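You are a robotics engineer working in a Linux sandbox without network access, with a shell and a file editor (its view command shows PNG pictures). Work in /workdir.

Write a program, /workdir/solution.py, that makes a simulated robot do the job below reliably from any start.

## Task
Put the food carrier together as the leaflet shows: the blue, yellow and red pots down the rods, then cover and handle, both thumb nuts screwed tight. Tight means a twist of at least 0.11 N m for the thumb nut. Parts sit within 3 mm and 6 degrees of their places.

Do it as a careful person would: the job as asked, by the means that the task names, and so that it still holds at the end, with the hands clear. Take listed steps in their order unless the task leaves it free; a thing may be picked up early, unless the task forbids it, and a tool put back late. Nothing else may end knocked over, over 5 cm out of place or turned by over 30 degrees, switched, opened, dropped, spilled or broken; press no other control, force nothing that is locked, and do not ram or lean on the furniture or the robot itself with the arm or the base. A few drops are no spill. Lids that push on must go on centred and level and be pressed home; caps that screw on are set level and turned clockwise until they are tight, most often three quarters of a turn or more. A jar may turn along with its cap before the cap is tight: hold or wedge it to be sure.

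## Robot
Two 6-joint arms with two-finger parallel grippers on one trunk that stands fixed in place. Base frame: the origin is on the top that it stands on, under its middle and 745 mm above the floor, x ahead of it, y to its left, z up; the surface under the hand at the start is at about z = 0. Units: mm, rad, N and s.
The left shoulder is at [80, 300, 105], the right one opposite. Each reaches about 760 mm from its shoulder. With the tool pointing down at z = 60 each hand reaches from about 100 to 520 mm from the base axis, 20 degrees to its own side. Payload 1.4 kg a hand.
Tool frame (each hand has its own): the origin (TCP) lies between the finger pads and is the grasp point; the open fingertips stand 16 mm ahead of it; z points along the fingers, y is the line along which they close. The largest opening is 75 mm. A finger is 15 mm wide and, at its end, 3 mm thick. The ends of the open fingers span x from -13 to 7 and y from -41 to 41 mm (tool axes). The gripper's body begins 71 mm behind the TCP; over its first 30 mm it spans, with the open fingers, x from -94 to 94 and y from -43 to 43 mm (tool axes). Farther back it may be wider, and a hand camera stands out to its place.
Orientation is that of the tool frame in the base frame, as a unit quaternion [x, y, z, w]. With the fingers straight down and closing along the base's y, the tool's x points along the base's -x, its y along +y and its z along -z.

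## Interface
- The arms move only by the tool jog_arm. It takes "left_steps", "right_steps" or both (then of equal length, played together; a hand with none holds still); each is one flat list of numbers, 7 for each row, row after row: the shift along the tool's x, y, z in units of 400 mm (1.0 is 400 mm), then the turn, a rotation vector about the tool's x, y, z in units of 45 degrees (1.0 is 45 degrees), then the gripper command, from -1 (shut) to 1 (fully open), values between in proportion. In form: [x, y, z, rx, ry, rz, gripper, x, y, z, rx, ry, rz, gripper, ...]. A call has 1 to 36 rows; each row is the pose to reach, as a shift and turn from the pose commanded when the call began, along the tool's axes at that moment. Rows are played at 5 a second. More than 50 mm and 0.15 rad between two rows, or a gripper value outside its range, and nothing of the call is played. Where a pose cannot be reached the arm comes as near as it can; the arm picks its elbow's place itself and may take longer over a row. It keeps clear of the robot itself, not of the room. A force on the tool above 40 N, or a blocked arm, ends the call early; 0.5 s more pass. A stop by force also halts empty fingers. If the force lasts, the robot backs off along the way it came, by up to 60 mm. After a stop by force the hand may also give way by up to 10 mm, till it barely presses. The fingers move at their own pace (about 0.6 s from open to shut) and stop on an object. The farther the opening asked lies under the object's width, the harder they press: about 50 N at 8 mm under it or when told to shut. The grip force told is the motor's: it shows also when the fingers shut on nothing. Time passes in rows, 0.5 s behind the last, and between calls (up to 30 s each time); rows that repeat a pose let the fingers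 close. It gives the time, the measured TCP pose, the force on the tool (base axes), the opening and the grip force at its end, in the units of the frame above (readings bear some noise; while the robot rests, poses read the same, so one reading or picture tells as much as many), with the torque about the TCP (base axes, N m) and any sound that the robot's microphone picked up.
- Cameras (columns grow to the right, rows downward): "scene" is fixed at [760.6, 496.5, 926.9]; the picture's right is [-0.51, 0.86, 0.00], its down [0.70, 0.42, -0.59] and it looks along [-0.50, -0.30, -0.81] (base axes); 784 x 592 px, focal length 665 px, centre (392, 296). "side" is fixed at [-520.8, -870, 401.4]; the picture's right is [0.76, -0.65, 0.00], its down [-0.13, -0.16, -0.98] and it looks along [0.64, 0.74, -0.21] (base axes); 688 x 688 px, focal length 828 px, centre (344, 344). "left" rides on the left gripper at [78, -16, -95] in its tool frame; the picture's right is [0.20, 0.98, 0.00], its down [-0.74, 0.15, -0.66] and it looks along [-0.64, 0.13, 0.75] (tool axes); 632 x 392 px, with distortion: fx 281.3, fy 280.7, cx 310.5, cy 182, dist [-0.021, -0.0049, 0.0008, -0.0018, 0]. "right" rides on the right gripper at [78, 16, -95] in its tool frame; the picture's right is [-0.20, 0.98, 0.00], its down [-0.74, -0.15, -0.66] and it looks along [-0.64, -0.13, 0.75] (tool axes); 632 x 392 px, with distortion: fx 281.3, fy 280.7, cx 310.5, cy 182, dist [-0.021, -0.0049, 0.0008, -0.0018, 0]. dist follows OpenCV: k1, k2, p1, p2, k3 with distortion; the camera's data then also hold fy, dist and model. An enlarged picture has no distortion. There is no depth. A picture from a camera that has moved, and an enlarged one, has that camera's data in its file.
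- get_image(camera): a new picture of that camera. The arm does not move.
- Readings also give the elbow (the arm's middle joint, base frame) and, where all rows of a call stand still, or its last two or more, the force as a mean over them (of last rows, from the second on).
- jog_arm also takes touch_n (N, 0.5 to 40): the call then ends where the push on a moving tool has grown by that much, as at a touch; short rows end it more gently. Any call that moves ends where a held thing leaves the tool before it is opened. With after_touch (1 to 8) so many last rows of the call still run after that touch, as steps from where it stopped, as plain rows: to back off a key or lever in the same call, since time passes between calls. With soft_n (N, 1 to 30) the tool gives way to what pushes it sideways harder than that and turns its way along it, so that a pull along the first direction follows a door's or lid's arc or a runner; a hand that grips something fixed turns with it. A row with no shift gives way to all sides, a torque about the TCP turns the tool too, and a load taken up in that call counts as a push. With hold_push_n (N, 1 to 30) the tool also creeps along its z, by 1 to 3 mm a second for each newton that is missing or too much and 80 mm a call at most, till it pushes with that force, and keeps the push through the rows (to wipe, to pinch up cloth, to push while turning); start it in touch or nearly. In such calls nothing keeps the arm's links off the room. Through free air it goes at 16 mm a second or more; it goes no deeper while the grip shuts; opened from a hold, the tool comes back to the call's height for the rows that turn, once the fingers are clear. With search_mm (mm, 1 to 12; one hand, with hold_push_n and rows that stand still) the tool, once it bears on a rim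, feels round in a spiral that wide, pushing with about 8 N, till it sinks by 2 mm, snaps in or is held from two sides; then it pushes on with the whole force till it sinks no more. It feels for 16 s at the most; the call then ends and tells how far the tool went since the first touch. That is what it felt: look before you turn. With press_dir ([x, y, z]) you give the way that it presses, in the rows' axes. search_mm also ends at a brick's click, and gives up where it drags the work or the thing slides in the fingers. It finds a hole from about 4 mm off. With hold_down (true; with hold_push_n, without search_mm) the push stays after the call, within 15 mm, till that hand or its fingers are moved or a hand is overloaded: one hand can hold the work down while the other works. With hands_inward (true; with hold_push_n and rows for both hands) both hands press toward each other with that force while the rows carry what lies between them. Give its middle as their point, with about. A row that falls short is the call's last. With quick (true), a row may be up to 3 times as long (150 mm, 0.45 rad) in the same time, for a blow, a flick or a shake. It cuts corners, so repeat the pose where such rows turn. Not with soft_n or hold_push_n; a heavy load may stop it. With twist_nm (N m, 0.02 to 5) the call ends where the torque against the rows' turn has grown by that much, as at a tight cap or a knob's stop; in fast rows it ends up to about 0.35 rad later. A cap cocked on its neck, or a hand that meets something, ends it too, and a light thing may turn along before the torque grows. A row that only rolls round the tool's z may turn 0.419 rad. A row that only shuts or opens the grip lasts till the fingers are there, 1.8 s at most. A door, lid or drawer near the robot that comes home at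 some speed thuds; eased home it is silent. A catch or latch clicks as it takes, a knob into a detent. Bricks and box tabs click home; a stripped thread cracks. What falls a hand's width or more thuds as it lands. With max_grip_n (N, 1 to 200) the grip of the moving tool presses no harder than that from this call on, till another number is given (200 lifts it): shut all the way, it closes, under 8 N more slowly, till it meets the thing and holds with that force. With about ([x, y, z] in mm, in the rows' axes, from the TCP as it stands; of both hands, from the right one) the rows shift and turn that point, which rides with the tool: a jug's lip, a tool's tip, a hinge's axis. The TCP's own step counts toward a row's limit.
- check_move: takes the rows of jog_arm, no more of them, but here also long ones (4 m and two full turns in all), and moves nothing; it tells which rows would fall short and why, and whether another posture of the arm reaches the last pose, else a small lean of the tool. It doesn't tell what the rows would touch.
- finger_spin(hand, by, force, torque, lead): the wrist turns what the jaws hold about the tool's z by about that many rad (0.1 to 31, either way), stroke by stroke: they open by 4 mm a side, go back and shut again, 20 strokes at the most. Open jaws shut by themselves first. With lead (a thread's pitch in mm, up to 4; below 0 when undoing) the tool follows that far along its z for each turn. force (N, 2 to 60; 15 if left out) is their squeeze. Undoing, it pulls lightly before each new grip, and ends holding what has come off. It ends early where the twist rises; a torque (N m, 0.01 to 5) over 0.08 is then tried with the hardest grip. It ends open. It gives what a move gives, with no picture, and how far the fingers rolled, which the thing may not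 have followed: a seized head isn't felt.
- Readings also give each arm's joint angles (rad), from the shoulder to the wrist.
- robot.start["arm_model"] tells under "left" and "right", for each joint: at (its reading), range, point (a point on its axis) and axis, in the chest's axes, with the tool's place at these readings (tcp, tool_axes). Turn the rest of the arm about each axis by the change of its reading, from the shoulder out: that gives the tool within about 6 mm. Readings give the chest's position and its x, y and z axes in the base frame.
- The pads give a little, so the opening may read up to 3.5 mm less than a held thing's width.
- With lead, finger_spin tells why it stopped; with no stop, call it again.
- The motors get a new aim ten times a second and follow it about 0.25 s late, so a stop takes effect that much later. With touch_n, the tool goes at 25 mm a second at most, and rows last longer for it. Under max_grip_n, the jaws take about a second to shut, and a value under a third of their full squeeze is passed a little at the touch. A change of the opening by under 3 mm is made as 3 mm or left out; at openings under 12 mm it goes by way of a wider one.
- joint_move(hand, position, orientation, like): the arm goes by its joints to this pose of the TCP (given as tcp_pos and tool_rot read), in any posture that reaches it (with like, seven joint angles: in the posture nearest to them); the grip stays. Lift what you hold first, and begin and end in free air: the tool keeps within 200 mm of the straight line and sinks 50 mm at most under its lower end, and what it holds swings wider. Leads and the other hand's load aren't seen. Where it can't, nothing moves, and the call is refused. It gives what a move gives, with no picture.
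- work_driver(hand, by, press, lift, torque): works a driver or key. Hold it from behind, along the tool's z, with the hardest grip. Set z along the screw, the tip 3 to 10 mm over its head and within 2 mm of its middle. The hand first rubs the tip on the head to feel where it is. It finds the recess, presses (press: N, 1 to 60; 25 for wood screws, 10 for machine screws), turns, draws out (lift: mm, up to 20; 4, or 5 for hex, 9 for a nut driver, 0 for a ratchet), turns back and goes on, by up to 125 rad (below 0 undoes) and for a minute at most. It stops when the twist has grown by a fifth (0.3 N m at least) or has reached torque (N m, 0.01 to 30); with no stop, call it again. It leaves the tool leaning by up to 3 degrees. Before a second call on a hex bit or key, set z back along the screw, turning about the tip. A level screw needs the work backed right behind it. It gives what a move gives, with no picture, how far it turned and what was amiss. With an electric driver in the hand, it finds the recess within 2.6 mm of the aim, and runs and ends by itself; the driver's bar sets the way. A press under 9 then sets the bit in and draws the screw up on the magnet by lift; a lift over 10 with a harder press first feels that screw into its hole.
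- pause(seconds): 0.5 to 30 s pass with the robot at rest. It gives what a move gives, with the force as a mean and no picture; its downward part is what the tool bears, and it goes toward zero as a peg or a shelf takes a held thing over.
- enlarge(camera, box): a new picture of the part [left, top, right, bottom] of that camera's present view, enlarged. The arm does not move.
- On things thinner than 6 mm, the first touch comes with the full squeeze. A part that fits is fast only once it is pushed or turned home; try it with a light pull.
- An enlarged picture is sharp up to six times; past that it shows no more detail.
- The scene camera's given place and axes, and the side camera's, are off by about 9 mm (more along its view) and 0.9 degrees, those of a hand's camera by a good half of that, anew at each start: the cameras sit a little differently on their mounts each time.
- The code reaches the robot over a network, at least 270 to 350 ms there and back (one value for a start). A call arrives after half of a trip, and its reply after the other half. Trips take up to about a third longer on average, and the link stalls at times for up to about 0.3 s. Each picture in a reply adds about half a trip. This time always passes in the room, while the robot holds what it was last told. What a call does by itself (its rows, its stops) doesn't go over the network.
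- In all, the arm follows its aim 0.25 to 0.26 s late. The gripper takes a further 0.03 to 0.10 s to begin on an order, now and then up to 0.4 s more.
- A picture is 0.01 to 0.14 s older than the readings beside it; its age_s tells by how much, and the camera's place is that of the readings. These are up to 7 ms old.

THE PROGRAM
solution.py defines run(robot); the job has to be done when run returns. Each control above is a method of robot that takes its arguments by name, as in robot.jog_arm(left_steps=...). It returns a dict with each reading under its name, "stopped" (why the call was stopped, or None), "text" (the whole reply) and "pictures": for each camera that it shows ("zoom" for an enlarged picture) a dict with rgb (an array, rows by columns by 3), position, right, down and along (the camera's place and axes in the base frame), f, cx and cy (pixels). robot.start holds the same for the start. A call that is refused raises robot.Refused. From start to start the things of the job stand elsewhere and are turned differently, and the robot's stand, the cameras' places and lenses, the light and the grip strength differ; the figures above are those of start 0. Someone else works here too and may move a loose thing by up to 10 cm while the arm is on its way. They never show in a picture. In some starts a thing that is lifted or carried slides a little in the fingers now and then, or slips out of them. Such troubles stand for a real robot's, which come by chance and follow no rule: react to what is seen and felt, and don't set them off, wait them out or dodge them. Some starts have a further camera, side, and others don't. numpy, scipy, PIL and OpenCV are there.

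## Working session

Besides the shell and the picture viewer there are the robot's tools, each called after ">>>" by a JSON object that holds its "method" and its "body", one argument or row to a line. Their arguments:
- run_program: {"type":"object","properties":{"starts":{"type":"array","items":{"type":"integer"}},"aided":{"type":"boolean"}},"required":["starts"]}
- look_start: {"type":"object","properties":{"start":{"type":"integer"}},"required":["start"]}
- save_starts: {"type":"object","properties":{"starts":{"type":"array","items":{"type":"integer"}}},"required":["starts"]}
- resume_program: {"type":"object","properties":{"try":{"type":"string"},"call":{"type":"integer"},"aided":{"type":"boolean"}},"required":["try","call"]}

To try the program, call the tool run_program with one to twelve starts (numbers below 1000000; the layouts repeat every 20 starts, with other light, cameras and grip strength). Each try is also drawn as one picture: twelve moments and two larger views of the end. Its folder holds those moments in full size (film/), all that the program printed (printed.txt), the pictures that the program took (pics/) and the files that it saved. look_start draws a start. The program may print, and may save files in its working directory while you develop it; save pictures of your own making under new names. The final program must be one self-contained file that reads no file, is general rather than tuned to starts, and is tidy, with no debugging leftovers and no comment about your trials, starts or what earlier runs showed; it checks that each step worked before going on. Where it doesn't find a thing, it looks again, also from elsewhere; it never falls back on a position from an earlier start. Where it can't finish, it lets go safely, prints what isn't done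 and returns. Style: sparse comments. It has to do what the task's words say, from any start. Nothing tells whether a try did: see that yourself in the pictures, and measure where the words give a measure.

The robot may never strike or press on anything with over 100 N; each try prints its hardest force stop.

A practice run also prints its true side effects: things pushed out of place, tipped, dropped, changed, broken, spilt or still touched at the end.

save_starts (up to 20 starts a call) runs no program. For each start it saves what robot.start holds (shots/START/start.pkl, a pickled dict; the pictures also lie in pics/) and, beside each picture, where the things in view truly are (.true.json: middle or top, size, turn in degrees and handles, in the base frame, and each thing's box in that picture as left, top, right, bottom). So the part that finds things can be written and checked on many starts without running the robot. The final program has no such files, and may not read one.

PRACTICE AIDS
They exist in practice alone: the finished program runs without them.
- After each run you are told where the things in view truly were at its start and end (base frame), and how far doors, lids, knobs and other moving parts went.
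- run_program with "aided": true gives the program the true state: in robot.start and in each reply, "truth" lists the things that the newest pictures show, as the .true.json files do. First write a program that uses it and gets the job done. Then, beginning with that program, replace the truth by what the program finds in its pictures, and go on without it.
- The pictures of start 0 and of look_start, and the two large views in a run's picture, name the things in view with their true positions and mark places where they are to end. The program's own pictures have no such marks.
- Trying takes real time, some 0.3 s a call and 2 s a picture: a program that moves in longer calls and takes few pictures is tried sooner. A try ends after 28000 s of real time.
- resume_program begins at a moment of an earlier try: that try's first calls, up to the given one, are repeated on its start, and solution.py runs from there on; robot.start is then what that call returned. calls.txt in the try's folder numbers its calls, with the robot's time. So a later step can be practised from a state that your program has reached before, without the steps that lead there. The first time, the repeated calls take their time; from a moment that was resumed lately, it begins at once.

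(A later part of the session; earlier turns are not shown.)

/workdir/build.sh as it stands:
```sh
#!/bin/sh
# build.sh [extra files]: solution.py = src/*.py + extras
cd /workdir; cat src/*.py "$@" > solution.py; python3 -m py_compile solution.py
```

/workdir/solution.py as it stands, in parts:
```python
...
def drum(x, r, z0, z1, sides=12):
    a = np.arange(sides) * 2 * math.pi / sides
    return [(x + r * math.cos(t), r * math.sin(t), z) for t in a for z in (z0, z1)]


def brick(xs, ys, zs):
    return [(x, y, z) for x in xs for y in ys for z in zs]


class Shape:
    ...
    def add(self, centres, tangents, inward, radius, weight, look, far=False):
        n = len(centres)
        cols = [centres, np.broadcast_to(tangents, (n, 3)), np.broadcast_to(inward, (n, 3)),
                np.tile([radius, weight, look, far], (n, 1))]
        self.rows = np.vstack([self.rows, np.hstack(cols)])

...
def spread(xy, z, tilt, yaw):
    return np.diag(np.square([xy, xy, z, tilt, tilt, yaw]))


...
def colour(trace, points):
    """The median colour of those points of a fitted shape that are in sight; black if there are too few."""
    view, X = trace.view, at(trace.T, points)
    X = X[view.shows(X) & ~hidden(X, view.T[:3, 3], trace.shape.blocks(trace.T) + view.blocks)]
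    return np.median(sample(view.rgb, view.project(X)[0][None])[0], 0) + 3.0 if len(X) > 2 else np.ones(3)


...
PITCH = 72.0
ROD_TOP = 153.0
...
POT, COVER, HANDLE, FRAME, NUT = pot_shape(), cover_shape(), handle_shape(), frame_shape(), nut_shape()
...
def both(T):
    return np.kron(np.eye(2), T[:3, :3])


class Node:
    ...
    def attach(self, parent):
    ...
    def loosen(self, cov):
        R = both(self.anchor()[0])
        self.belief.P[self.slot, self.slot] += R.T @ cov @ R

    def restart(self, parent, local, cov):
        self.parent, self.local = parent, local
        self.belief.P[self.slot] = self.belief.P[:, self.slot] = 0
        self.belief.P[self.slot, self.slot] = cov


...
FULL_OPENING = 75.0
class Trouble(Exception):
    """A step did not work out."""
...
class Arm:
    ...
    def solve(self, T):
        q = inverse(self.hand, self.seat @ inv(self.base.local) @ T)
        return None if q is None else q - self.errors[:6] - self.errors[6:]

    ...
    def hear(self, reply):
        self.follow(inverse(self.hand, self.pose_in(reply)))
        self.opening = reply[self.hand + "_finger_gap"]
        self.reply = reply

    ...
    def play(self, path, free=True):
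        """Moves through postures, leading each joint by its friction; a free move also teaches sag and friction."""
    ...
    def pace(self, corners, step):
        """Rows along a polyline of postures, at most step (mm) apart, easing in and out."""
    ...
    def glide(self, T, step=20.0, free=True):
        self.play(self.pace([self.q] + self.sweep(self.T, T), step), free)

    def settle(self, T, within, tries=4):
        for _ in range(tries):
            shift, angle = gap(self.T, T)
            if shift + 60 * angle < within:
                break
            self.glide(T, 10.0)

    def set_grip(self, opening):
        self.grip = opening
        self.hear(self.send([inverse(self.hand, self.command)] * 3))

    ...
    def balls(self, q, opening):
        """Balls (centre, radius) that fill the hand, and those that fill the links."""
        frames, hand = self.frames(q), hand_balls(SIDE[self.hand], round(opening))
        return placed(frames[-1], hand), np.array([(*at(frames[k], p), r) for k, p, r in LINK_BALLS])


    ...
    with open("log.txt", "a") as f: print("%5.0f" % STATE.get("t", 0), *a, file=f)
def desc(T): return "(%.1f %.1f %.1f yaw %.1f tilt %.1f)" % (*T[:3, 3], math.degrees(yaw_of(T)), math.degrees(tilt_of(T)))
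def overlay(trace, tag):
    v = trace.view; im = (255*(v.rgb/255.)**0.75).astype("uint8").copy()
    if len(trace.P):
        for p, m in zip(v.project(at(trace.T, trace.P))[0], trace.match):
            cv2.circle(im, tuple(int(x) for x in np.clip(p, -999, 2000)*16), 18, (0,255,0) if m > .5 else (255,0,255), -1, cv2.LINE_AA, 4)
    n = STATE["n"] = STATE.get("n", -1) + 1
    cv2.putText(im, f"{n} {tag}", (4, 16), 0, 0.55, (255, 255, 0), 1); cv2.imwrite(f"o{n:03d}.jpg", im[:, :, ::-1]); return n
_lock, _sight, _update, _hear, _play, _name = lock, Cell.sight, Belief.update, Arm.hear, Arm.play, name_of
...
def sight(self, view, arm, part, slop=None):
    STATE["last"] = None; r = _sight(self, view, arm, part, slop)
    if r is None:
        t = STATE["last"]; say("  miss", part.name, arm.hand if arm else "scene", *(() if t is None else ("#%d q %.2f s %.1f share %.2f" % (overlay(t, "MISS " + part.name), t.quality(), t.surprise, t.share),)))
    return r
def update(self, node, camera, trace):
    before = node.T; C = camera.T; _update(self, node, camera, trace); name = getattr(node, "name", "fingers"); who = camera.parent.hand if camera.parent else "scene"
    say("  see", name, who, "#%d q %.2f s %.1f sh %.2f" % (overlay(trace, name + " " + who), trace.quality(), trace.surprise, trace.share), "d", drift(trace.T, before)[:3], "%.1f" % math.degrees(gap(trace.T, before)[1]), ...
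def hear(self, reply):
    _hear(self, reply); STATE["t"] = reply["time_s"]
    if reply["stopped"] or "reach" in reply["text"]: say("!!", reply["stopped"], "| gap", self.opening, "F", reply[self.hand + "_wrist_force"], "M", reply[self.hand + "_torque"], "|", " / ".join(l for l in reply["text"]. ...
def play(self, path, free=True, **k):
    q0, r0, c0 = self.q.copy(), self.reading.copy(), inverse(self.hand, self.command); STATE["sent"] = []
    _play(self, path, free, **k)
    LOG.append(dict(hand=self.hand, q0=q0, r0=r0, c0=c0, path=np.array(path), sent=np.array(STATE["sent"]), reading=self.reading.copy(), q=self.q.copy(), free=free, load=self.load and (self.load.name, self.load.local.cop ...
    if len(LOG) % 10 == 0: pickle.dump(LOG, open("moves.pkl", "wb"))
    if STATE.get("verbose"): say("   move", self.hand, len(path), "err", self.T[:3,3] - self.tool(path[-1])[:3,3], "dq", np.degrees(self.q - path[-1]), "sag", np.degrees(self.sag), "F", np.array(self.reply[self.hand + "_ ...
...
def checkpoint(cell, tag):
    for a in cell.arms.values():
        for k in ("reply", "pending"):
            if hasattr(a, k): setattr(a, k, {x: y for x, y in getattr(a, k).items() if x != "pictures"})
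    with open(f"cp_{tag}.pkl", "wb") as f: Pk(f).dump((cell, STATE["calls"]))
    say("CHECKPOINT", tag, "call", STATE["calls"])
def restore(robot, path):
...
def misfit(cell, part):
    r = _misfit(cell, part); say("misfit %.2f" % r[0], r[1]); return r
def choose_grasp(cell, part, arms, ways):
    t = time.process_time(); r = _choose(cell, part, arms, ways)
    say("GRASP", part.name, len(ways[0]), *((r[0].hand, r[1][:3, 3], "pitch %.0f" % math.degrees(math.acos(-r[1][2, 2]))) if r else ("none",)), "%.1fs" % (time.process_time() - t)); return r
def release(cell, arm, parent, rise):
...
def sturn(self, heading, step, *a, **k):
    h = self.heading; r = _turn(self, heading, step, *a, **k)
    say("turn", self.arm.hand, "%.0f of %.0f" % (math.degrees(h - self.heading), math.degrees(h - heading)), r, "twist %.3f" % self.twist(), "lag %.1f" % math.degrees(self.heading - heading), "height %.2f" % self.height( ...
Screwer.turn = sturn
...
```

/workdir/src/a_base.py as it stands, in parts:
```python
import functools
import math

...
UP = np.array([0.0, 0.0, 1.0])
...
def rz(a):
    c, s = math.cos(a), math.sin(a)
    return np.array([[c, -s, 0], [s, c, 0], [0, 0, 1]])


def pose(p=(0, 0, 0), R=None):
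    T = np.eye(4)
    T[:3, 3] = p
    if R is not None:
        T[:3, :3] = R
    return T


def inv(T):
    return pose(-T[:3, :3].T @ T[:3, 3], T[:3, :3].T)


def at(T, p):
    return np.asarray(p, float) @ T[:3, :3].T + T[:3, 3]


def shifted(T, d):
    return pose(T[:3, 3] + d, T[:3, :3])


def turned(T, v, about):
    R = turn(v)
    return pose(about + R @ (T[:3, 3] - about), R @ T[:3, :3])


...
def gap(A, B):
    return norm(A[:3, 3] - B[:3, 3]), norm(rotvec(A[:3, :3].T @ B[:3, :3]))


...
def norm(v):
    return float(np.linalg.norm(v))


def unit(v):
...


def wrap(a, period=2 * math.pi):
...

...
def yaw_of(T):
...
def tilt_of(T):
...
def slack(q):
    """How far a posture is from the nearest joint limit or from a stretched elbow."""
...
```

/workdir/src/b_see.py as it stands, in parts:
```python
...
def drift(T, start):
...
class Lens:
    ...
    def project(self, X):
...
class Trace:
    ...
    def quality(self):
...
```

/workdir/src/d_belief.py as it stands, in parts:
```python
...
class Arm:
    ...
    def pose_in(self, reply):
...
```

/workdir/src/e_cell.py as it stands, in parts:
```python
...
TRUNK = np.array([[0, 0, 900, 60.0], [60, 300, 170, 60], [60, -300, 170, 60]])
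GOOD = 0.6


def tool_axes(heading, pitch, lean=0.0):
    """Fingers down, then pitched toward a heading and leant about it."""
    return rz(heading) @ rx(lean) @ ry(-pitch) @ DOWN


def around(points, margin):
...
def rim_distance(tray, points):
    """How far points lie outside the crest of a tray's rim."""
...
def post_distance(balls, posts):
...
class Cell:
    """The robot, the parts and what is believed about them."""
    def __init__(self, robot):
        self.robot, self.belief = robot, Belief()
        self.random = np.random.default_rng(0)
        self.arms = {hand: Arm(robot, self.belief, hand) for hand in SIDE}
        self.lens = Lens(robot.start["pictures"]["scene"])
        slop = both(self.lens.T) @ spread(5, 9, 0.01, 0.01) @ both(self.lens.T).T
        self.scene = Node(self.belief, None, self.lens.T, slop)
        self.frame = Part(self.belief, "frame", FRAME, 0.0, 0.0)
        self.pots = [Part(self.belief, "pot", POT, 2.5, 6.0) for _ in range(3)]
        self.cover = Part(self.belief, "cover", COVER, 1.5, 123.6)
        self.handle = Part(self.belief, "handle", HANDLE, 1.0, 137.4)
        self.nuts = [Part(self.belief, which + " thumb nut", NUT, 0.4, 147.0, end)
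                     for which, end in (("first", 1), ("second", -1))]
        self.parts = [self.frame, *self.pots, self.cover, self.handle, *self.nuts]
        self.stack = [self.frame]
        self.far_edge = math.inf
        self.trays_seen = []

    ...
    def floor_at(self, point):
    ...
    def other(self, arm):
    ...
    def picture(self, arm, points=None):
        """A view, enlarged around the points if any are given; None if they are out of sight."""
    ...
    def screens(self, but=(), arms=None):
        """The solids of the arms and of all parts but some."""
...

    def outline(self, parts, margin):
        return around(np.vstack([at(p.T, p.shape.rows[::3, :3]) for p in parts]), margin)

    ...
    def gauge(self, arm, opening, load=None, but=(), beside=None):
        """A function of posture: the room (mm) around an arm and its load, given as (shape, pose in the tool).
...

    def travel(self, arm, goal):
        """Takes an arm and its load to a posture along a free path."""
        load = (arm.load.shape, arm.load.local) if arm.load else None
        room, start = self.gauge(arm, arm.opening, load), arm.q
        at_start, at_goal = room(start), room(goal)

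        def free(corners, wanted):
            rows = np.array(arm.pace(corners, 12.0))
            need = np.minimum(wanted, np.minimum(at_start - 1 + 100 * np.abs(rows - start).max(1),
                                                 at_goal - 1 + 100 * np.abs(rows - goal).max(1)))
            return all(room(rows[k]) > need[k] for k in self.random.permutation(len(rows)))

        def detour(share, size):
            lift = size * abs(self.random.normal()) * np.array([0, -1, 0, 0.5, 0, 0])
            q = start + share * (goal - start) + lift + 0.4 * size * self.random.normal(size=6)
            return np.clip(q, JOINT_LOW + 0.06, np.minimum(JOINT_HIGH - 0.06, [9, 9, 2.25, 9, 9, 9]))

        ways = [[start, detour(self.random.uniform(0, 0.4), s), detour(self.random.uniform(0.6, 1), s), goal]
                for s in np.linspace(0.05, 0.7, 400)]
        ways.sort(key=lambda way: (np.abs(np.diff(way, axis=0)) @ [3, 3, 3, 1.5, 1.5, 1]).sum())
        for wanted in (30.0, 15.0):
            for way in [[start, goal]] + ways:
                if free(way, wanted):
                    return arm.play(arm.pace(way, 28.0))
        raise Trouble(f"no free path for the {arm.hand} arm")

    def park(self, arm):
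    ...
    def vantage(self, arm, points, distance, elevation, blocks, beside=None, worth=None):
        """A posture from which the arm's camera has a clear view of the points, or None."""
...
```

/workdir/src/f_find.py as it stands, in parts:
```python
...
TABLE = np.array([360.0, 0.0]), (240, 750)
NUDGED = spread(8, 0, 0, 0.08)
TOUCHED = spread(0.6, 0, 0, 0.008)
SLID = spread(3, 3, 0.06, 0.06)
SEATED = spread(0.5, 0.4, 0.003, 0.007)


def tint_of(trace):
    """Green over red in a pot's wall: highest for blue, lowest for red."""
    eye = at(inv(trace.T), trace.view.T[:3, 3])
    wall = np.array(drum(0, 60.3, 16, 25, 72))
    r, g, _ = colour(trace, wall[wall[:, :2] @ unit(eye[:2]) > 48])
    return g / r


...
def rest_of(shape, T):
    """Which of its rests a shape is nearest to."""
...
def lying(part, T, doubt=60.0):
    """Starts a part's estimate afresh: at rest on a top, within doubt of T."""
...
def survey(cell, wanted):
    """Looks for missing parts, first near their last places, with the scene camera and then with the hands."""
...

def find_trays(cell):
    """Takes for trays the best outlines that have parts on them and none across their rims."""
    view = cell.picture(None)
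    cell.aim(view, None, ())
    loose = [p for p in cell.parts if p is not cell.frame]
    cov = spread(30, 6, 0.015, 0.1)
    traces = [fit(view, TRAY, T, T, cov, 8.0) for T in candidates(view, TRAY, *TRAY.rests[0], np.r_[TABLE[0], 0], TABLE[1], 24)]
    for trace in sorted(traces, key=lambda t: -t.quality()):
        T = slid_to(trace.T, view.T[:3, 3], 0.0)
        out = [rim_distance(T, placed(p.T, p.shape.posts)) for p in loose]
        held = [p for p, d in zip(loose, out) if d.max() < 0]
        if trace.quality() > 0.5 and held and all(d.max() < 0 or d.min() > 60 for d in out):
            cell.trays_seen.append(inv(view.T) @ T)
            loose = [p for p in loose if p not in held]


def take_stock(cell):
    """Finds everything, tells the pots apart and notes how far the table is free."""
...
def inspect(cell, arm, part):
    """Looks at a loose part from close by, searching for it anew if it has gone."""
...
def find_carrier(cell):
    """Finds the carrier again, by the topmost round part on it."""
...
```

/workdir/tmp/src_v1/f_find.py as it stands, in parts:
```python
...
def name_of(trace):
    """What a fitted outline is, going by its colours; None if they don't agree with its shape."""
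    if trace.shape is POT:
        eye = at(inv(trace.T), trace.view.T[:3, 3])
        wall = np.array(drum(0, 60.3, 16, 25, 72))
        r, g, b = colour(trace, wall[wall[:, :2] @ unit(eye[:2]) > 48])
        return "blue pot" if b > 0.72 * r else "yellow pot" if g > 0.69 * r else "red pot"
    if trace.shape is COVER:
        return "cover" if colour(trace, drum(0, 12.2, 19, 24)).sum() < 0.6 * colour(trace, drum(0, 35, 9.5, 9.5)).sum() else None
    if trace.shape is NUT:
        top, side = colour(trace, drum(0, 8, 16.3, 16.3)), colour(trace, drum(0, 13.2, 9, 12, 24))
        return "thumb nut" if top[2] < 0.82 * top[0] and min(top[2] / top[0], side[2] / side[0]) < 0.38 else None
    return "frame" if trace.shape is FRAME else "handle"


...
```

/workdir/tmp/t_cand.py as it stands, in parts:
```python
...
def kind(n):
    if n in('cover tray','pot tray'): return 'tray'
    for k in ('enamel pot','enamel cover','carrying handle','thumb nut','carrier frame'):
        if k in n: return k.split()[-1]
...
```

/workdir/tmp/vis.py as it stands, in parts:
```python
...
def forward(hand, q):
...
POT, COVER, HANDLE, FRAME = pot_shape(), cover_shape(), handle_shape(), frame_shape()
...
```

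```bash
cd /workdir && python3 - <<'E'
p='/workdir/src/f_find.py'; s=open(p).read()
s=s.replace('''    """Green over red in a pot's wall: highest for blue, lowest for red."""''','''    """A measure of the hue of a pot's wall: highest for blue, lowest for red."""''')
s=s.replace('''    r, g, _ = colour(trace, wall[wall[:, :2] @ unit(eye[:2]) > 48])
    return g / r
''','''    r, g, b = colour(trace, wall[wall[:, :2] @ unit(eye[:2]) > 48])
    return (g - b) / (r - b) if b < 0.62 * r else 1 + b / r
''')
open(p,'w').write(s)
E
git -C /workdir status >/dev/null 2>&1 || echo nogit
cat > src/g_hold.py <<'E'


# ------------------------------------------------------- taking and placing

# For each kind of part: finger opening to take it, width when held, height of the mouths of its holes.
OPENING = {POT: 26.0, COVER: 46.0, HANDLE: 36.0, NUT: 42.0}
WIDTH = {POT: 4.3, COVER: 22.8, HANDLE: 16.6, NUT: 24.3}
MOUTH = {POT: 27.3, COVER: 6.1, HANDLE: 0.0, NUT: 0.0}
HOVER = ROD_TOP + 18
RODS = -1


def holding(point, R, depth, aside=0.0):
    """The tool pose with axes R whose pads meet at a point that lies depth ahead of the TCP."""
    return pose(np.array(point) - R @ [aside, 0, depth], R)


def nut_grasp(heading, pitch):
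    return holding([0, 0, 11], tool_axes(heading, pitch), 16 - (9 - 8 * math.sin(pitch)) / math.cos(pitch))


def grasps(shape, rest):
    """Tool poses in the frame of a part that lies in one of its rests, each with how much it is liked."""
    if shape is POT:
        return [(holding(rz(spot) @ [59, 0, 31], tool_axes(spot + turn_by, pitch), 8),
                 -0.25 * abs(math.cos(spot)) - 0.3 * abs(pitch - 0.4))
                for spot in degrees(50, 131, 10) for turn_by in (math.pi / 2, -math.pi / 2) for pitch in degrees(10, 46, 5)]
    if shape is COVER:
        return [(holding([0, 0, 23], tool_axes(heading, pitch), 7), -0.3 * pitch)
                for heading in degrees(0, 180, 10) for pitch in degrees(10, 41, 5)]
    if shape is HANDLE and rest == 0:
        return [(holding([0, 0, 45.2], tool_axes(0, pitch, lean), 3), -0.3 * math.hypot(pitch - 0.2, lean))
                for pitch in degrees(-10, 41, 5) for lean in degrees(-40, 41, 5)]
    if shape is HANDLE:
        return [(holding([0, 0, 45.2], tool_axes(0, pitch, lean), 11), -0.3 * abs(pitch - 0.2))
                for pitch in degrees(0, 31, 5) for lean in np.r_[degrees(65, 91, 5), -degrees(65, 91, 5)]]
    if rest == 0:
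        return [(nut_grasp(0, pitch), -0.2 * pitch) for pitch in degrees(15, 46, 5)]
    if rest == 1:
        return [(holding([0, 0, 10.5], tool_axes(0, pitch), 11), 0.0) for pitch in degrees(-135, 136, 5)]
    return [(holding([0, 0, 10.5], tool_axes(0, math.pi + pitch), 12.5, 0.8 + 5 * math.sin(pitch)), 0.0)
            for pitch in degrees(-35, 46, 5)]


def spins(shape):
    """The turns about its axis that leave a shape the same."""
    return degrees(0, 360, 15 if shape is NUT else 180)


def backed(T, distance):
    return T @ pose([0, 0, -distance])


def on_rods(cell, part, z, spin):
    return cell.frame.T @ pose([part.end * PITCH, 0, z], rz(spin))


def rating(arm, poses, room):
    """How comfortably an arm passes through some tool poses."""
    postures = []
    for T in poses:
        postures.append(arm.solve(T))
        if slack(postures[-1]) < 0.07 or postures[-1][2] > 2.35:
            return -math.inf
    clear, stretch = min(map(room, postures)), 1.1 - min(q[2] for q in postures)
    return min(*map(slack, postures), 0.3) + 0.04 * min(clear - 10, 0) - 0.2 * max(stretch, 0) if clear > 1 else -math.inf


class Planner:
    """Grasps and ways for one part. A goal is RODS, or the number of a rest in which to put it on a free spot."""

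    def __init__(self, cell, part):
        self.cell, self.part = cell, part
        self.rooms, self.rated = {}, {}

    def room(self, arm, opening):
        if (arm, opening) not in self.rooms:
            self.rooms[arm, opening] = self.cell.gauge(arm, opening, but=[self.part], beside=[])
        return self.rooms[arm, opening]

    @functools.cached_property
    def spots(self):
        """A few free spots, as near as may be to where both hands reach."""
        posts, trays, radius = self.cell.posts([self.part]), self.cell.trays, self.part.shape.size / 2.4
        grid = [np.array([x, y, 0.0]) for x in range(200, 421, 20) for y in range(-300, 501, 20)]
        spots = []
        for p in sorted(grid, key=lambda p: norm(p - [260, 0, 0])):
            if (post_distance(np.r_[p, 0][None], posts) > radius + 55 and all(norm(p - spot) > 90 for spot in spots)
                    and all(abs(rim_distance(tray, p)) > min(radius + 35, 90) for tray in trays)):
                spots.append(p + self.cell.floor_at(p) * UP)
        return spots[:4]

    def all_ways(self, goal):
        """Each way as poses of the part from above to its place, with how much it is liked."""
        cell, part = self.cell, self.part
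        if goal == RODS:
            return [([on_rods(cell, part, z, spin) for z in np.linspace(HOVER, part.seat, 4)], 0.0) for spin in spins(part.shape)]
        rest, middle = part.shape.rests[goal][0], part.shape.balls[:, :3].mean(0)
        leans = (0, 0.2, -0.2) if part.shape is NUT and part.fallen else (0,)
        return [([pose(spot + z * UP, rz(yaw)) @ turned(rest, [0, lean, 0], at(rest, middle)) for z in (50, 0)],
                 -0.5 * abs(lean) - 0.03 * k)
                for k, spot in enumerate(self.spots) for yaw in degrees(0, 360, 15) for lean in leans]

    def ways(self, arm, G, goal):
        """The ways to a goal that an arm can go with a grasp, with their ratings, best first."""
        key = arm, goal, G.tobytes()
        if key not in self.rated:
            room = self.room(arm, WIDTH[self.part.shape] + 11)
            if goal not in self.rated:
                self.rated[goal] = self.all_ways(goal)
            rated = [(liking + rating(arm, [T @ G for T in way], room), way) for way, liking in self.rated[goal]]
            self.rated[key] = sorted((option for option in rated if option[0] > -math.inf), key=lambda option: -option[0])
        return self.rated[key]

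    def step(self, T, arms, goals):
        """The first goal that the part can be taken to from T, with the best arm, spin and grasp; None if there is none."""
        shape, rest = self.part.shape, rest_of(self.part.shape, T)
        picks = []
        for arm, spin, (G, liking) in itertools.product(arms, spins(shape), grasps(shape, rest)):
            tool = T @ pose(R=rz(spin)) @ G
            if tool[2, 2] < -0.5 and (shape is not NUT or abs(tool[2, 1]) < 0.15 + 0.5 * (rest != 1)):
                score = liking + rating(arm, (shifted(tool, 60 * UP), backed(tool, 60), tool), self.room(arm, OPENING[shape]))
                picks += [(score, arm, spin, G)] * (score > -math.inf)
        picks.sort(key=lambda pick: -pick[0])
        for goal in goals:
            best = (-math.inf, None)
            for score, arm, spin, G in picks:
                if score + 0.3 > best[0] and self.ways(arm, G, goal):
                    best = max(best, (score + self.ways(arm, G, goal)[0][0], (goal, arm, spin, G)), key=lambda option: option[0])
            if best[1]:
                return best[1]
        return None


def holds(arm, part):
    return abs(arm.opening - WIDTH[part.shape]) < 2.8


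def check_hold(cell, arm):
    """Measures how the part lies in the hand; False if it cannot be seen there."""
    return any(cell.look(arm, [arm.load], slop, margin) for slop, margin in ((SLID, 8), (9 * SLID, 25)))


def take(cell, arm, part, spin, G):
    """Grasps and lifts a part."""
    part.local = planned = part.T @ pose(R=rz(spin))
    cell.travel(arm, arm.solve(backed(planned @ G, 60)), OPENING[part.shape])
    for distance in (25, 0, None):
        if not cell.look(arm, [part], NUDGED) and distance is not None or gap(part.T, planned)[0] > 15:
            raise Trouble("it is no longer where it was")
        if distance is not None:
            arm.glide(backed(part.T @ G, distance), 12.0)
    arm.settle(part.T @ G, 1.6)
    arm.set_grip(0.0)
    if not holds(arm, part):
        raise Trouble("the fingers did not close on it")
    part.attach(arm)
    part.loosen(both(arm.T) @ np.diag(np.square([0.5, 2, 0.5, 0.02, 0.02, 0.02])) @ both(arm.T).T if part.shape is NUT else SLID)
    arm.load = part
    arm.glide(shifted(arm.T, 30 * UP), 10.0)
    if not holds(arm, part) or not check_hold(cell, arm):
        raise Trouble("it did not come up with the hand")


def release(arm, parent, rise):
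    part, arm.load = arm.load, None
    part.attach(parent)
    part.loosen(SLID)
    arm.glide(shifted(arm.T, rise * UP), 15.0, grip=WIDTH[part.shape] + 11)


def set_down(cell, arm, goals):
    """Puts the held part on a free spot, if possible so that it can be taken further from there."""
    part = arm.load
    planner, G = Planner(cell, part), inv(part.local)
    options = [(goal, way) for goal in goals for _, way in planner.ways(arm, G, goal)[:12]]
    if not options:
        raise Trouble(f"there is nowhere to put the {part.name}")

    def landing(goal, way):
        rest = part.shape.rests[goal][0]
        heading = way[1] @ inv(rest)
        return pose([*heading[:2, 3], cell.floor_at(heading[:3, 3])], rz(yaw_of(heading))) @ rest

    goal, way = next((o for o in options if planner.step(landing(*o), cell.arms.values(), range(RODS, o[0]))), options[0])
    cell.travel(arm, arm.solve(way[0] @ G))
    check_hold(cell, arm)
    arm.glide(shifted(way[1], 10 * UP) @ inv(part.local), 10.0)
    arm.glide(shifted(way[1], -2.5 * UP) @ inv(part.local), 3.0, free=False)
    release(arm, None, 50)
    part.floor = cell.floor_at(part.T[:3, 3])
    lying(part, landing(goal, way), 6.0)


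def fetch(cell, part):
    """Picks a part up so that it can go on the rods; one that lies badly for that is first set down another way."""
    for _ in range(5):
        if not part.known:
            survey(cell, [part])
        goals = range(RODS, len(part.shape.rests))
        step = Planner(cell, part).step(part.T, cell.arms.values(), goals)
        arm = step[1] if step else min(cell.arms.values(), key=lambda a: abs(a.seat[1, 3] - part.T[1, 3]))
        cell.park(cell.other(arm))
        inspect(cell, arm, part)
        step = Planner(cell, part).step(part.T, [arm], goals)
        if not step:
            continue
        take(cell, arm, part, *step[2:])
        if step[0] == RODS:
            return
        set_down(cell, arm, goals[1:])
    raise Trouble("there is no way to hold it")
E
cat > src/h_mount.py <<'E'


# ------------------------------------------------------------- down the rods

def misfit(cell, part):
    """How far the worst of a part's holes is off its rod, and the heights of the holes over the rods' tips."""
    holes = [[x, 0, MOUTH[part.shape]] for x in ((0,) if part.end else (PITCH, -PITCH))]
    x, y, z = at(inv(cell.frame.T) @ part.T, holes).T
    return np.hypot(np.abs(x) - PITCH, y).max(), z - ROD_TOP


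def post_watcher(cell, arm, part, postures):
    """Brings the other hand's camera to where it sees the rods' tips past the working arm; returns that arm or None."""
    watcher = cell.other(arm)
    points = at(cell.frame.T, [p for k in ((part.end,) if part.end else (1, -1)) for p in
                               drum(k * PITCH, 5, ROD_TOP - 6, ROD_TOP + 1, 4) + drum(k * PITCH, 14, ROD_TOP + 9, ROD_TOP + 18, 6)])
    tool = arm.tool(postures[-1])
    blocks = cell.screens([part], []) + arm.blocks(postures[-1], arm.opening) + part.shape.blocks(tool @ part.local)
    ray = unit(points.mean(0) - (tool @ arm.camera.local)[:3, 3])
    q = cell.vantage(watcher, points, 240, 0.6, blocks, postures, lambda C: -abs(ray @ C[:3, 2]))
    if q is None:
        return None
    cell.travel(watcher, q)
    return watcher


def watch(cell, eyes, part):
    """Measures a part and the carrier with several cameras; returns whether the part was seen."""
    rods = at(cell.frame.T, brick((-95, 95), (-25, 25), (ROD_TOP - 45, ROD_TOP + 10)))
    points = np.vstack([rods, cell.outline([part], 8), cell.outline(cell.stack[3:][-1:] or [part], 4)])
    others = [p for p in dict.fromkeys([*cell.stack[:-3:-1], cell.frame]) if p is not part]
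    seen = set()
    for eye in eyes:
        view = cell.picture(eye, points)
        held = eye is not None and part.parent is eye
        if held and cell.sight(view, eye, part, SLID):
            seen.add(part)
        seen |= {p for p in others if cell.sight(view, eye, p, None if p is cell.frame and cell.stack[1:] else NUDGED)}
        if not held and cell.sight(view, eye, part):
            seen.add(part)
    if not seen - {part}:
        find_carrier(cell)
        raise Trouble("the carrier was not where it had been")
    return part in seen


def thread(cell, arm, part):
    """Lowers the held part down the rods onto its seat and lets go; returns the cameras that watched."""
    ways = Planner(cell, part).ways(arm, inv(part.local), RODS) if check_hold(cell, arm) else []
    if not ways:
        part.fallen = True
        set_down(cell, arm, range(len(part.shape.rests)))
        raise Trouble("it cannot go on as it is held")
    spin, level = yaw_of(inv(cell.frame.T) @ ways[0][1][0]), ROD_TOP - MOUTH[part.shape]

    def place(z, aside=(0, 0, 0)):
        return shifted(on_rods(cell, part, z, spin), aside) @ inv(part.local)

    def measure():
        if not watch(cell, eyes, part):
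            raise Trouble("it is out of sight")
        return misfit(cell, part)

    cell.travel(arm, arm.solve(place(HOVER)))
    watcher = post_watcher(cell, arm, part, [arm.solve(place(z)) for z in (part.seat, HOVER, level + 5)])
    eyes = [arm, None] + ([watcher] if watcher else [])
    measure()
    for attempt in range(8):
        aside = rz(2.1 * attempt) @ [1.5 * (attempt > 1), 0, 0]
        for height in (14, 8, 4.5, 3.5, 3.5, 3.5, 3.5, 3.5):
            arm.glide(place(level + height, aside), 6.0)
            off, over = measure()
            if over.max() < 6 and (off < (0.55 if part.end else 0.8) or attempt > 1):
                break
        arm.glide(place(level - 5, aside), 3.0, free=False)
        cell.frame.loosen(TOUCHED)
        part.loosen(spread(0.3, 0.3, 0.005, 0.005))
        off, over = measure()
        if off < 1.8 and over.max() < -2.2:
            break
    else:
        arm.glide(place(HOVER), 10.0)
        raise Trouble("it does not go over the rods")
    if level - part.seat > 20:
        arm.glide(place(part.seat + 8), 10.0, free=False)
    arm.glide(place(part.seat - 2), 3.0, free=False)
    cell.frame.loosen(4 * TOUCHED)
    release(arm, cell.frame, HOVER - part.seat)
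    return eyes


def settled(cell, eyes, part):
    """Checks that a part that has left the hand sits in its place, and from then on takes it to be there."""
    spin = 0.0 if part.end else round(yaw_of(inv(cell.frame.T) @ part.T) / math.pi) * math.pi
    seat = pose([part.end * PITCH, 0, part.seat], rz(spin))
    part.restart(cell.frame, seat, spread(1.0, 3, 0.04, 0 if part.end else 0.02))
    part.known = watch(cell, eyes, part)
    if part.known and misfit(cell, part)[0] < 2.5 and abs(part.local[2, 3] - part.seat) < 2.5 and tilt_of(part.local) < 0.05 + 4 * part.blur:
        part.restart(cell.frame, seat, spread(0.15, 0.4, 0.003, 0) if part.end else SEATED)
        return True
    part.attach(None)
    part.known, part.fallen = False, True
    return False


def recover(cell):
    """After a mishap: notes what has left the hands, and draws the empty ones away."""
    reply = cell.robot.pause(seconds=1.0)
    for arm in cell.arms.values():
        arm.hear(reply)
        if arm.load and not holds(arm, arm.load):
            part, arm.load = arm.load, None
            part.attach(None)
            part.known, part.fallen = False, True
        if not arm.load and (arm.T[2, 3] < 110 or arm.grip == 0):
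            arm.set_grip(min(arm.opening + 14, FULL_OPENING))
            for clear in (shifted(arm.T, 50 * UP), backed(arm.T, 40)):
                with contextlib.suppress(Trouble):
                    arm.glide(clear, 15.0)
                    break


def mount(cell, part):
    """Puts a part on the rods, starting over after each mishap."""
    for _ in range(9):
        try:
            if not part.known and part.T[2, 3] > part.seat - 10 and misfit(cell, part)[0] < 8 and settled(cell, [None], part):
                return
            if not isinstance(part.parent, Arm):
                fetch(cell, part)
            if settled(cell, thread(cell, part.parent, part), part):
                return
            raise Trouble("it has not come to rest in its place")
        except Trouble as trouble:
            print(f"{part.name}: {trouble}")
            recover(cell)
    raise Trouble(f"the {part.name} is not in its place")
E
cat > src/i_screw.py <<'E'


# ------------------------------------------------------------ the thumb nuts

GAPE = 35.0


def swing(cell, arm, nut, pitch):
    """The widest clockwise run of headings over which the open fingers can go round a nut."""
    room, centre = cell.gauge(arm, GAPE, but=[nut], beside=[]), at(cell.frame.T, [nut.end * PITCH, 0, 141])
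    headings = math.atan2(*(centre - arm.seat[:3, 3])[1::-1]) + degrees(90, -91, -5)
    tools = [pose(centre) @ nut_grasp(heading, pitch) for heading in headings]
    runs, count = ndimage.label([rating(arm, [T, shifted(T, 7 * UP), backed(T, 30)], room) > -math.inf for T in tools])
    return max([headings[runs == k + 1] for k in range(count)] + [[]], key=len)


class Screwer:
    """The hand that is best placed for a nut, at work on it."""

    def __init__(self, cell, nut):
        self.cell, self.nut = cell, nut
        options = [(arm, pitch, swing(cell, arm, nut, pitch)) for arm in cell.arms.values() for pitch in degrees(15, 51, 5)]
        self.arm, self.pitch, self.swing = max(options, key=lambda option: min(len(option[2]), 26) - 8 * option[1])
        if len(self.swing) < 3:
            raise Trouble(f"there is no room to turn the {nut.name}")
        self.heading, self.gripping, self.grips = self.swing[0], False, 0

    def centre(self):
        return at(self.cell.frame.T, [self.nut.end * PITCH, 0, self.nut.local[2, 3]])

    def tool(self, heading, rise=0.0):
        return pose(self.centre() + rise * UP) @ nut_grasp(heading, self.pitch)

    def arc(self, heading, rise, step, grip):
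        arm = self.arm
        headings = np.linspace(self.heading, heading, 2 + int(abs(heading - self.heading) / 0.08))[1:]
        postures = [arm.solve(self.tool(h, rise)) for h in headings]
        if min(map(slack, postures)) < 0:
            raise Trouble("the nut is out of reach")
        arm.play(arm.pace([arm.q] + postures, step), not self.gripping, grip)
        self.heading = heading + wrap(math.atan2(-arm.T[0, 1], arm.T[1, 1]) - heading)

    def look(self, eye):
        cell = self.cell
        cell.frame.loosen(TOUCHED)
        view = cell.picture(eye, cell.outline([self.nut, cell.handle], 8))
        seen = [cell.sight(view, eye, part, NUDGED) for part in (cell.handle, cell.cover)]
        return any(seen + [cell.sight(view, eye, self.nut)])

    def sight(self):
        if not self.look(self.arm) and not self.look(None):
            self.leave()
            find_carrier(self.cell)
            raise Trouble("the carrier was not where it had been")

    def height(self):
        """How far the nut stands above the handle's foot."""
        return self.nut.local[2, 3] - self.cell.handle.seat - 4

    def come(self):
        """Brings the open fingers round the nut."""
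        self.cell.park(self.cell.other(self.arm))
        self.cell.travel(self.arm, self.arm.solve(backed(self.tool(self.heading), 28)), GAPE)
        self.look(None)
        self.sight()
        self.arm.glide(backed(self.tool(self.heading), 8), 8.0)

    def leave(self):
        self.gripping = False
        self.arm.glide(backed(self.arm.T, 28), 10.0, grip=GAPE)

    def twist(self):
        """The torque against clockwise turning, about the nut's axis."""
        reply, hand = self.arm.reply, self.arm.hand
        lever = (self.arm.T[:3, 3] - self.centre()) / 1000
        return reply[hand + "_torque"][2] + np.cross(lever, reply[hand + "_wrist_force"])[2]

    def turn(self, angle, step):
        """Turns the nut clockwise by up to an angle, with a new grip if the swing is used up."""
        if self.gripping and self.heading - self.swing[-1] < min(angle, 0.25):
            self.gripping = False
            self.arc(self.swing[0], 0.0, 40.0, GAPE)
        grip = None if self.gripping else 0.0
        if not self.gripping:
            self.grips += 1
            if self.grips % 4 == 0:
                self.look(None)
            self.sight()
            self.arm.settle(self.tool(self.heading), 1.8, 2)
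        before, self.gripping = self.heading, True
        self.arc(max(self.swing[-1], self.heading - angle), -1.2, step, grip)
        if not holds(self.arm, self.nut):
            raise Trouble(f"the fingers missed the {self.nut.name}")
        self.nut.local = shifted(self.nut.local, (self.heading - before) / (2 * math.pi) * UP)
        self.nut.loosen(spread(0, 0.05 * abs(self.heading - before), 0, 0))
        return before - self.heading

    def run_down(self):
        """Turns the nut down to about one turn above the handle."""
        for _ in range(90):
            left = (self.height() - 1.1) * 2 * math.pi
            if left < 0.4:
                return
            self.turn(left, 34.0)
            if self.twist() > 0.22 and self.height() < 2:
                return
        raise Trouble(f"the {self.nut.name} does not go down")

    def tighten(self, twist):
        """Turns in ever smaller steps till the twist is ample or the whole carrier turns along.
        twist is what is expected at first; returns how far the nut went."""
        frame, went = self.cell.frame, 0.0
        while went < 15:
            angle, before, yaw = float(np.clip(2.4 * (0.24 - twist), 0.06, 0.45)), twist, yaw_of(frame.T)
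            angle = self.turn(angle, 10.0)
            twist, along = self.twist(), 0.0
            if twist > 0.12:
                self.look(self.arm)
                along = wrap(yaw - yaw_of(frame.T))
            if min(twist, before) > 0.24 and went > 0 or twist > 0.19 and along > max(0.025, 0.5 * angle):
                return went
            went += max(angle - along, 0.02)
        raise Trouble(f"the {self.nut.name} does not get tight")


def screw(cell, nut, job):
    """Does a job on a nut, starting over after each mishap."""
    for _ in range(5):
        try:
            screwer = Screwer(cell, nut)
            screwer.come()
            result = job(screwer)
            screwer.leave()
            return result
        except Trouble as trouble:
            print(f"{nut.name}: {trouble}")
            recover(cell)
    raise Trouble(f"the {nut.name} is not tight")


def screw_down(cell):
    """Both nuts go down before either is tightened, or the cover would be levered up on the other side."""
    first, second = cell.nuts
    screw(cell, first, Screwer.run_down)
    screw(cell, second, lambda screwer: (screwer.run_down(), screwer.tighten(0.1)))
    screw(cell, first, lambda screwer: screwer.tighten(0.1))
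    for nut in (second, first, second):
        if screw(cell, nut, lambda screwer: screwer.tighten(0.22)) < 0.6:
            break
E
cat > src/j_run.py <<'E'


# ------------------------------------------------------------------ the job

def stack_up(cell):
    take_stock(cell)
    inspect(cell, min(cell.arms.values(), key=lambda arm: abs(arm.seat[1, 3] - cell.frame.T[1, 3])), cell.frame)
    for part in (*cell.pots, cell.cover, cell.handle):
        mount(cell, part)
        cell.stack.append(part)
    for nut in cell.nuts:
        mount(cell, nut)


def clear_away(cell):
    """Puts down whatever is still held and takes both hands away."""
    for arm in cell.arms.values():
        with contextlib.suppress(Trouble):
            if arm.load:
                set_down(cell, arm, range(len(arm.load.shape.rests)))
        with contextlib.suppress(Trouble):
            cell.park(arm)


def run(robot):
    cell = Cell(robot)
    try:
        stack_up(cell)
        screw_down(cell)
        print("The food carrier is put together and both thumb nuts are tight.")
    except Trouble as trouble:
        loose = [p.name for p in cell.parts[1:] if p.parent is not cell.frame]
        print(f"Not done: {trouble}. Not on the rods: {', '.join(loose) or 'nothing'}. The nuts may not be tight.")
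    clear_away(cell)
E
rm src/g_job.py
python3 - <<'E'
p='/workdir/src/a_base.py'; s=open(p).read()
s=s.replace("import functools\n","import contextlib\nimport functools\nimport itertools\n"); open(p,'w').write(s)
p='/workdir/src/e_cell.py'; s=open(p).read()
s=s.replace('''    def travel(self, arm, goal):
        """Takes an arm and its load to a posture along a free path."""
''','''    def travel(self, arm, goal, grip=None):
        """Takes an arm and its load to a posture along a free path."""
        if slack(goal) < 0:
            raise Trouble(f"the {arm.hand} arm cannot reach")
''')
s=s.replace("room, start = self.gauge(arm, arm.opening, load), arm.q","room, start = self.gauge(arm, grip or arm.opening, load), arm.q")
s=s.replace("return arm.play(arm.pace(way, 28.0))","return arm.play(arm.pace(way, 28.0), grip=grip)")
open(p,'w').write(s)
E
./build.sh && python3 -m pyflakes solution.py 2>/dev/null | head
```

```text
nogit
```

```bash
cd /workdir && python3 - <<'E'
p='/workdir/src/h_mount.py'; s=open(p).read()
s=s.replace('''    others = [p for p in dict.fromkeys([*cell.stack[:-3:-1], cell.frame]) if p is not part]
    seen = set()
''','''    part_seen = carrier_seen = False
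''')
s=s.replace('''        if held and cell.sight(view, eye, part, SLID):
            seen.add(part)
        seen |= {p for p in others if cell.sight(view, eye, p, None if p is cell.frame and cell.stack[1:] else NUDGED)}
        if not held and cell.sight(view, eye, part):
            seen.add(part)
    if not seen - {part}:
''','''        part_seen |= held and bool(cell.sight(view, eye, part, SLID))
        carrier_seen |= cell.sight_carrier(view, eye)
        part_seen |= not held and bool(cell.sight(view, eye, part))
    if not carrier_seen:
''')
s=s.replace("    return part in seen\n","    return part_seen\n")
open(p,'w').write(s)
p='/workdir/src/e_cell.py'; s=open(p).read()
s=s.replace('''    def outline(self, parts, margin):''','''    def sight_carrier(self, view, arm):
        """Fits the upper parts of the carrier and its frame; the first that shows may have been nudged."""
        seen = False
        for part in dict.fromkeys([*self.stack[:-3:-1], self.frame]):
            may_move = not seen and (part is not self.frame or len(self.stack) == 1)
            seen |= bool(self.sight(view, arm, part, NUDGED if may_move else None))
        return seen

    def outline(self, parts, margin):''')
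s=s.replace('''GOOD = 0.6
''','''GOOD = 0.6

# How far things may move unseen.
NUDGED = spread(8, 0, 0, 0.08)
TOUCHED = spread(0.6, 0, 0, 0.008)
SLID = spread(3, 3, 0.06, 0.06)
SEATED = spread(0.5, 0.4, 0.003, 0.007)
''')
open(p,'w').write(s)
p='/workdir/src/f_find.py'; s=open(p).read()
s=s.replace('''NUDGED = spread(8, 0, 0, 0.08)
TOUCHED = spread(0.6, 0, 0, 0.008)
SLID = spread(3, 3, 0.06, 0.06)
SEATED = spread(0.5, 0.4, 0.003, 0.007)
''','')
open(p,'w').write(s)
p='/workdir/src/i_screw.py'; s=open(p).read()
s=s.replace('''        seen = [cell.sight(view, eye, part, NUDGED) for part in (cell.handle, cell.cover)]
        return any(seen + [cell.sight(view, eye, self.nut)])
''','''        return cell.sight_carrier(view, eye) | bool(cell.sight(view, eye, self.nut))
''')
open(p,'w').write(s)
p='/workdir/src/j_run.py'; s=open(p).read()
s=s.replace("[p.name for p in cell.parts[1:] if p.parent is not cell.frame]","[p.name for p in cell.parts if cell.frame not in (p, p.parent)]")
open(p,'w').write(s)
E
cat > tmp/hooks.py <<'E'


# ======== dev hooks
import pickle, time, traceback, builtins
np.set_printoptions(precision=2, suppress=True, linewidth=200)
STATE = {}
def say(*a):
    with open("log.txt", "a") as f: builtins.print("%5.0f" % STATE.get("t", 0), "c%d" % STATE.get("calls", 0), *a, file=f)
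def print(*a): say("PRINT", *a)
def desc(T): return "(%.1f %.1f %.1f yaw %.1f tilt %.1f)" % (*T[:3, 3], math.degrees(yaw_of(T)), math.degrees(tilt_of(T)))
def overlay(trace, tag):
    v = trace.view; im = (255*(v.rgb/255.)**0.75).astype("uint8").copy()
    if len(trace.P):
        for p, m in zip(v.project(at(trace.T, trace.P))[0], trace.match):
            cv2.circle(im, tuple(int(x) for x in np.clip(p, -999, 2000)*16), 18, (0,255,0) if m > .5 else (255,0,255), -1, cv2.LINE_AA, 4)
    n = STATE["n"] = STATE.get("n", -1) + 1
    cv2.putText(im, f"{n} {tag}", (4, 16), 0, 0.55, (255, 255, 0), 1); cv2.imwrite(f"o{n:03d}.jpg", im[:, :, ::-1], [1, 80]); return n
def truth(part):
    key = {POT: part.name.replace(" pot", " enamel pot"), COVER: "enamel cover", HANDLE: "carrying handle", NUT: "thumb nut", FRAME: "carrier frame"}[part.shape]
    mid = at(part.T, [0, 0, {POT: 21.5, COVER: 14.5, HANDLE: 27, NUT: 8, FRAME: 76.5}[part.shape]])
    c = [t for t in STATE.get("truth", []) if key in t["name"]]
    if not c: return ""
    t = min(c, key=lambda t: norm(mid - t["centre"])); return "TRUE %s yaw %s tilt %s err %s" % (t["centre"], t["yaw"], t.get("tilt"), (mid - t["centre"]).round(1))
def wrap_fn(owner, name, before=None, after=None):
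    f = getattr(owner, name) if owner else globals()[name]
    def g(*a, **k):
        b = before(*a, **k) if before else None; t = time.process_time()
        r = f(*a, **k); STATE["cpu"] = time.process_time() - t
        if after: after(r, b, *a, **k)
        return r
    setattr(owner, name, g) if owner else globals().__setitem__(name, g)
def _set(k, v): STATE[k] = v
wrap_fn(None, "lock", after=lambda r, b, *a: _set("last", r))
def _sight(r, b, self, view, arm, part, slop=None):
    t = STATE["last"]
    if r is None and t is not None and t.share > 0.25: say("  miss", part.name, arm.hand if arm else "scene", "#%d q %.2f s %.1f share %.2f" % (overlay(t, "MISS " + part.name), t.quality(), t.surprise, t.share))
wrap_fn(Cell, "sight", lambda *a: _set("last", None), _sight)
def _update(r, before, self, node, camera, trace):
    name = getattr(node, "name", "fingers"); who = camera.parent.hand if camera.parent else "scene"
    say("  see", name, who, "#%d q %.2f s %.1f sh %.2f" % (overlay(trace, name + " " + who), trace.quality(), trace.surprise, trace.share), "d", drift(trace.T, before)[:3].round(1), "%.1f" % math.degrees(gap(trace.T, before)[1]), desc(node.T))
wrap_fn(Belief, "update", lambda self, node, *a: node.T, _update)
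wrap_fn(Node, "loosen", lambda self, cov: say("  LOOSEN", getattr(self, "name", "")) if cov[0, 0] > 8 else None)
def _hear(r, b, self, reply):
    if reply["stopped"] or "reach" in reply["text"]: say("!!", reply["stopped"], "| gap", self.opening, "F", reply[self.hand + "_wrist_force"], desc(self.T), "load", self.load and desc(self.load.T))
wrap_fn(Arm, "hear", after=_hear)
def _matches(r, b, cell, view, camera, part, middle, extent, count):
    say("  matches", part.name, np.round(middle), extent, [("%.2f" % t.quality(), rest_of(t.shape, t.T), tuple(int(x) for x in t.T[:2, 3])) for t in r[:5]], "%.1fs" % STATE["cpu"])
wrap_fn(None, "matches", after=_matches)
wrap_fn(None, "survey", lambda cell, wanted: say("SURVEY", [p.name for p in wanted]), lambda r, b, cell, wanted: [say("found", p.name, desc(p.T), "%.2f" % p.tint, truth(p)) for p in wanted])
wrap_fn(None, "find_trays", after=lambda r, b, cell: say("TRAYS", [desc(T) for T in cell.trays], [(t["centre"], t["yaw"]) for t in STATE.get("truth", []) if t["name"] in ("cover tray", "pot tray")], [(p.name, "%.2f" % p.tint, truth(p)[-22:]) for p in cell.pots]))
wrap_fn(None, "find_carrier", lambda cell: say("FIND CARRIER"), lambda r, b, cell: say("carrier", desc(cell.frame.T), truth(cell.frame)))
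wrap_fn(None, "misfit", after=lambda r, b, *a: say("misfit %.2f" % r[0], r[1]))
def _step(r, b, self, T, arms, goals):
    say("STEP", self.part.name, desc(T), list(goals), *((r[0], r[1].hand, "pitch %.0f" % math.degrees(math.atan2(-r[3][2, 0], -r[3][2, 2]))) if r else ("none",)), "%.1fs" % STATE["cpu"])
wrap_fn(Planner, "step", after=_step)
wrap_fn(None, "take", lambda cell, arm, part, *a: say("TAKE", part.name, arm.hand, desc(part.T), truth(part)), lambda r, b, cell, arm, part, spin, G: say("held", arm.opening, drift(inv(part.local), G)[:3].round(1), np.degrees(drift(inv(part.local), G)[3:]).round(1)))
wrap_fn(None, "release", lambda arm, parent, rise: say("RELEASE", arm.load.name, desc(inv(parent.T) @ arm.load.T if parent else arm.load.T)))
wrap_fn(None, "post_watcher", after=lambda r, b, *a: say("watcher", r and desc(r.camera.T)))
wrap_fn(None, "settled", after=lambda r, b, cell, eyes, part: say("SETTLED", part.name, r, "frame", desc(cell.frame.T), truth(part)))
wrap_fn(None, "mount", after=lambda r, b, cell, part: checkpoint(cell, part.name.split()[0]))
wrap_fn(Screwer, "__init__", after=lambda r, b, self, *a: say("SCREWER", self.nut.name, self.arm.hand, round(math.degrees(self.pitch)), np.degrees(self.swing[[0, -1]]).round()))
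def _turn(r, b, self, angle, step):
    say("turn", self.arm.hand, "%.0f of %.0f" % (math.degrees(r), math.degrees(angle)), "twist %.3f" % self.twist(), "height %.2f" % self.height(), "F", np.array(self.arm.reply[self.arm.hand + "_wrist_force"]), self.arm.opening, "frame %.1f %.1f %.1f" % (*self.cell.frame.T[:2, 3], math.degrees(yaw_of(self.cell.frame.T))))
wrap_fn(Screwer, "turn", after=_turn)
wrap_fn(Screwer, "tighten", after=lambda r, b, self, t: say("TIGHT", self.nut.name, "went %.2f" % r, "twist %.3f" % self.twist(), "frame", desc(self.cell.frame.T)))

class Counting:
    def __init__(self, robot): self._r = robot; self.start = robot.start; self.Refused = robot.Refused; STATE.setdefault("calls", 0)
    def __getattr__(self, name):
        f = getattr(self._r, name)
        def call(**k):
            STATE["calls"] += 1; r = f(**k); STATE["t"] = r.get("time_s", STATE.get("t", 0))
            if r.get("truth"):
                new = {t["name"] for t in r["truth"]}; STATE["truth"] = r["truth"] + [t for t in STATE.get("truth", []) if t["name"] not in new]
            extra = [l for l in r.get("text", "").split("\n") if "sound" in l or "heard" in l]
            if extra: say("SOUND", extra)
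            return r
        return call
SHAPES = dict(POT=POT, COVER=COVER, HANDLE=HANDLE, FRAME=FRAME, NUT=NUT)
class Pk(pickle.Pickler):
    def persistent_id(self, o):
        if isinstance(o, Counting): return "robot"
        if isinstance(o, Shape): return next((k for k, v in SHAPES.items() if v is o), None)
        if isinstance(o, type) and o.__name__ in ("Cell", "Arm", "Belief", "Node", "Part", "Lens", "Screwer"): return "class " + o.__name__
def checkpoint(cell, tag):
    for a in cell.arms.values():
        if hasattr(a, "reply"): a.reply = {x: y for x, y in a.reply.items() if x != "pictures"}
    with open(f"cp_{tag}.pkl", "wb") as f: Pk(f).dump((cell, STATE["calls"]))
    say("CHECKPOINT", tag)
def restore(robot, path):
    class Up(pickle.Unpickler):
        def persistent_load(self, k): return robot if k == "robot" else globals()[k[6:]] if k.startswith("class ") else SHAPES[k]
    cell, STATE["calls"] = Up(open(path, "rb")).load()
    r = robot.start
    for a in cell.arms.values():
        g = gap(a.pose_in(r), forward(a.hand, a.reading)); say("restore", a.hand, g)
        if g[0] > 6 or g[1] > 0.04: a.hear(r); a.command = a.pose_in(r)
    return cell
wrap_fn(None, "recover", lambda cell: say("TROUBLE at", " < ".join(f.name for f in traceback.extract_tb(__import__("sys").exc_info()[2])[::-1] if f.name != "g")), lambda r, b, cell: checkpoint(cell, "rec%d" % STATE["calls"]))
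_run = run
def run(robot):
    try: _run(Counting(robot))
    except Exception: say("CRASH", traceback.format_exc())
E
cat > tmp/exp.py <<'E'
def screw_down(cell): pass
E
./build.sh tmp/hooks.py tmp/exp.py; ls tmp | head -60
```

```text
a.png
armerr.py
b.png
cal_007_start13.pkl
cal_007_start36.pkl
cal_007_start8.pkl
dead.py
det.py
det2.py
det3.py
dev.py
dry.py
errfit.py
errfit2.py
errfit3.py
exp.py
fing.py
fitkin.py
fric.py
fric2.py
fric3.py
geo.py
geo_cover.png
geo_frame.png
geo_handle.png
geo_nut.png
geo_pot.png
hooks.py
m.py
mont.py
mounts.pkl
noise.py
nutplan.py
o_cover.txt
o_frame.txt
o_handle.txt
o_nut.txt
o_pot.txt
p1.py
p2.py
p3.py
p4.py
p5.py
p6.py
par.json
probe_base.py
reach.py
rect.py
scenes0.png
scenes12.png
scenes16.png
scenes4.png
scenes8.png
shapes_par.py
sheet.py
src_v1
t1.py
t_cand.py
t_old.py
t_tray.py
```

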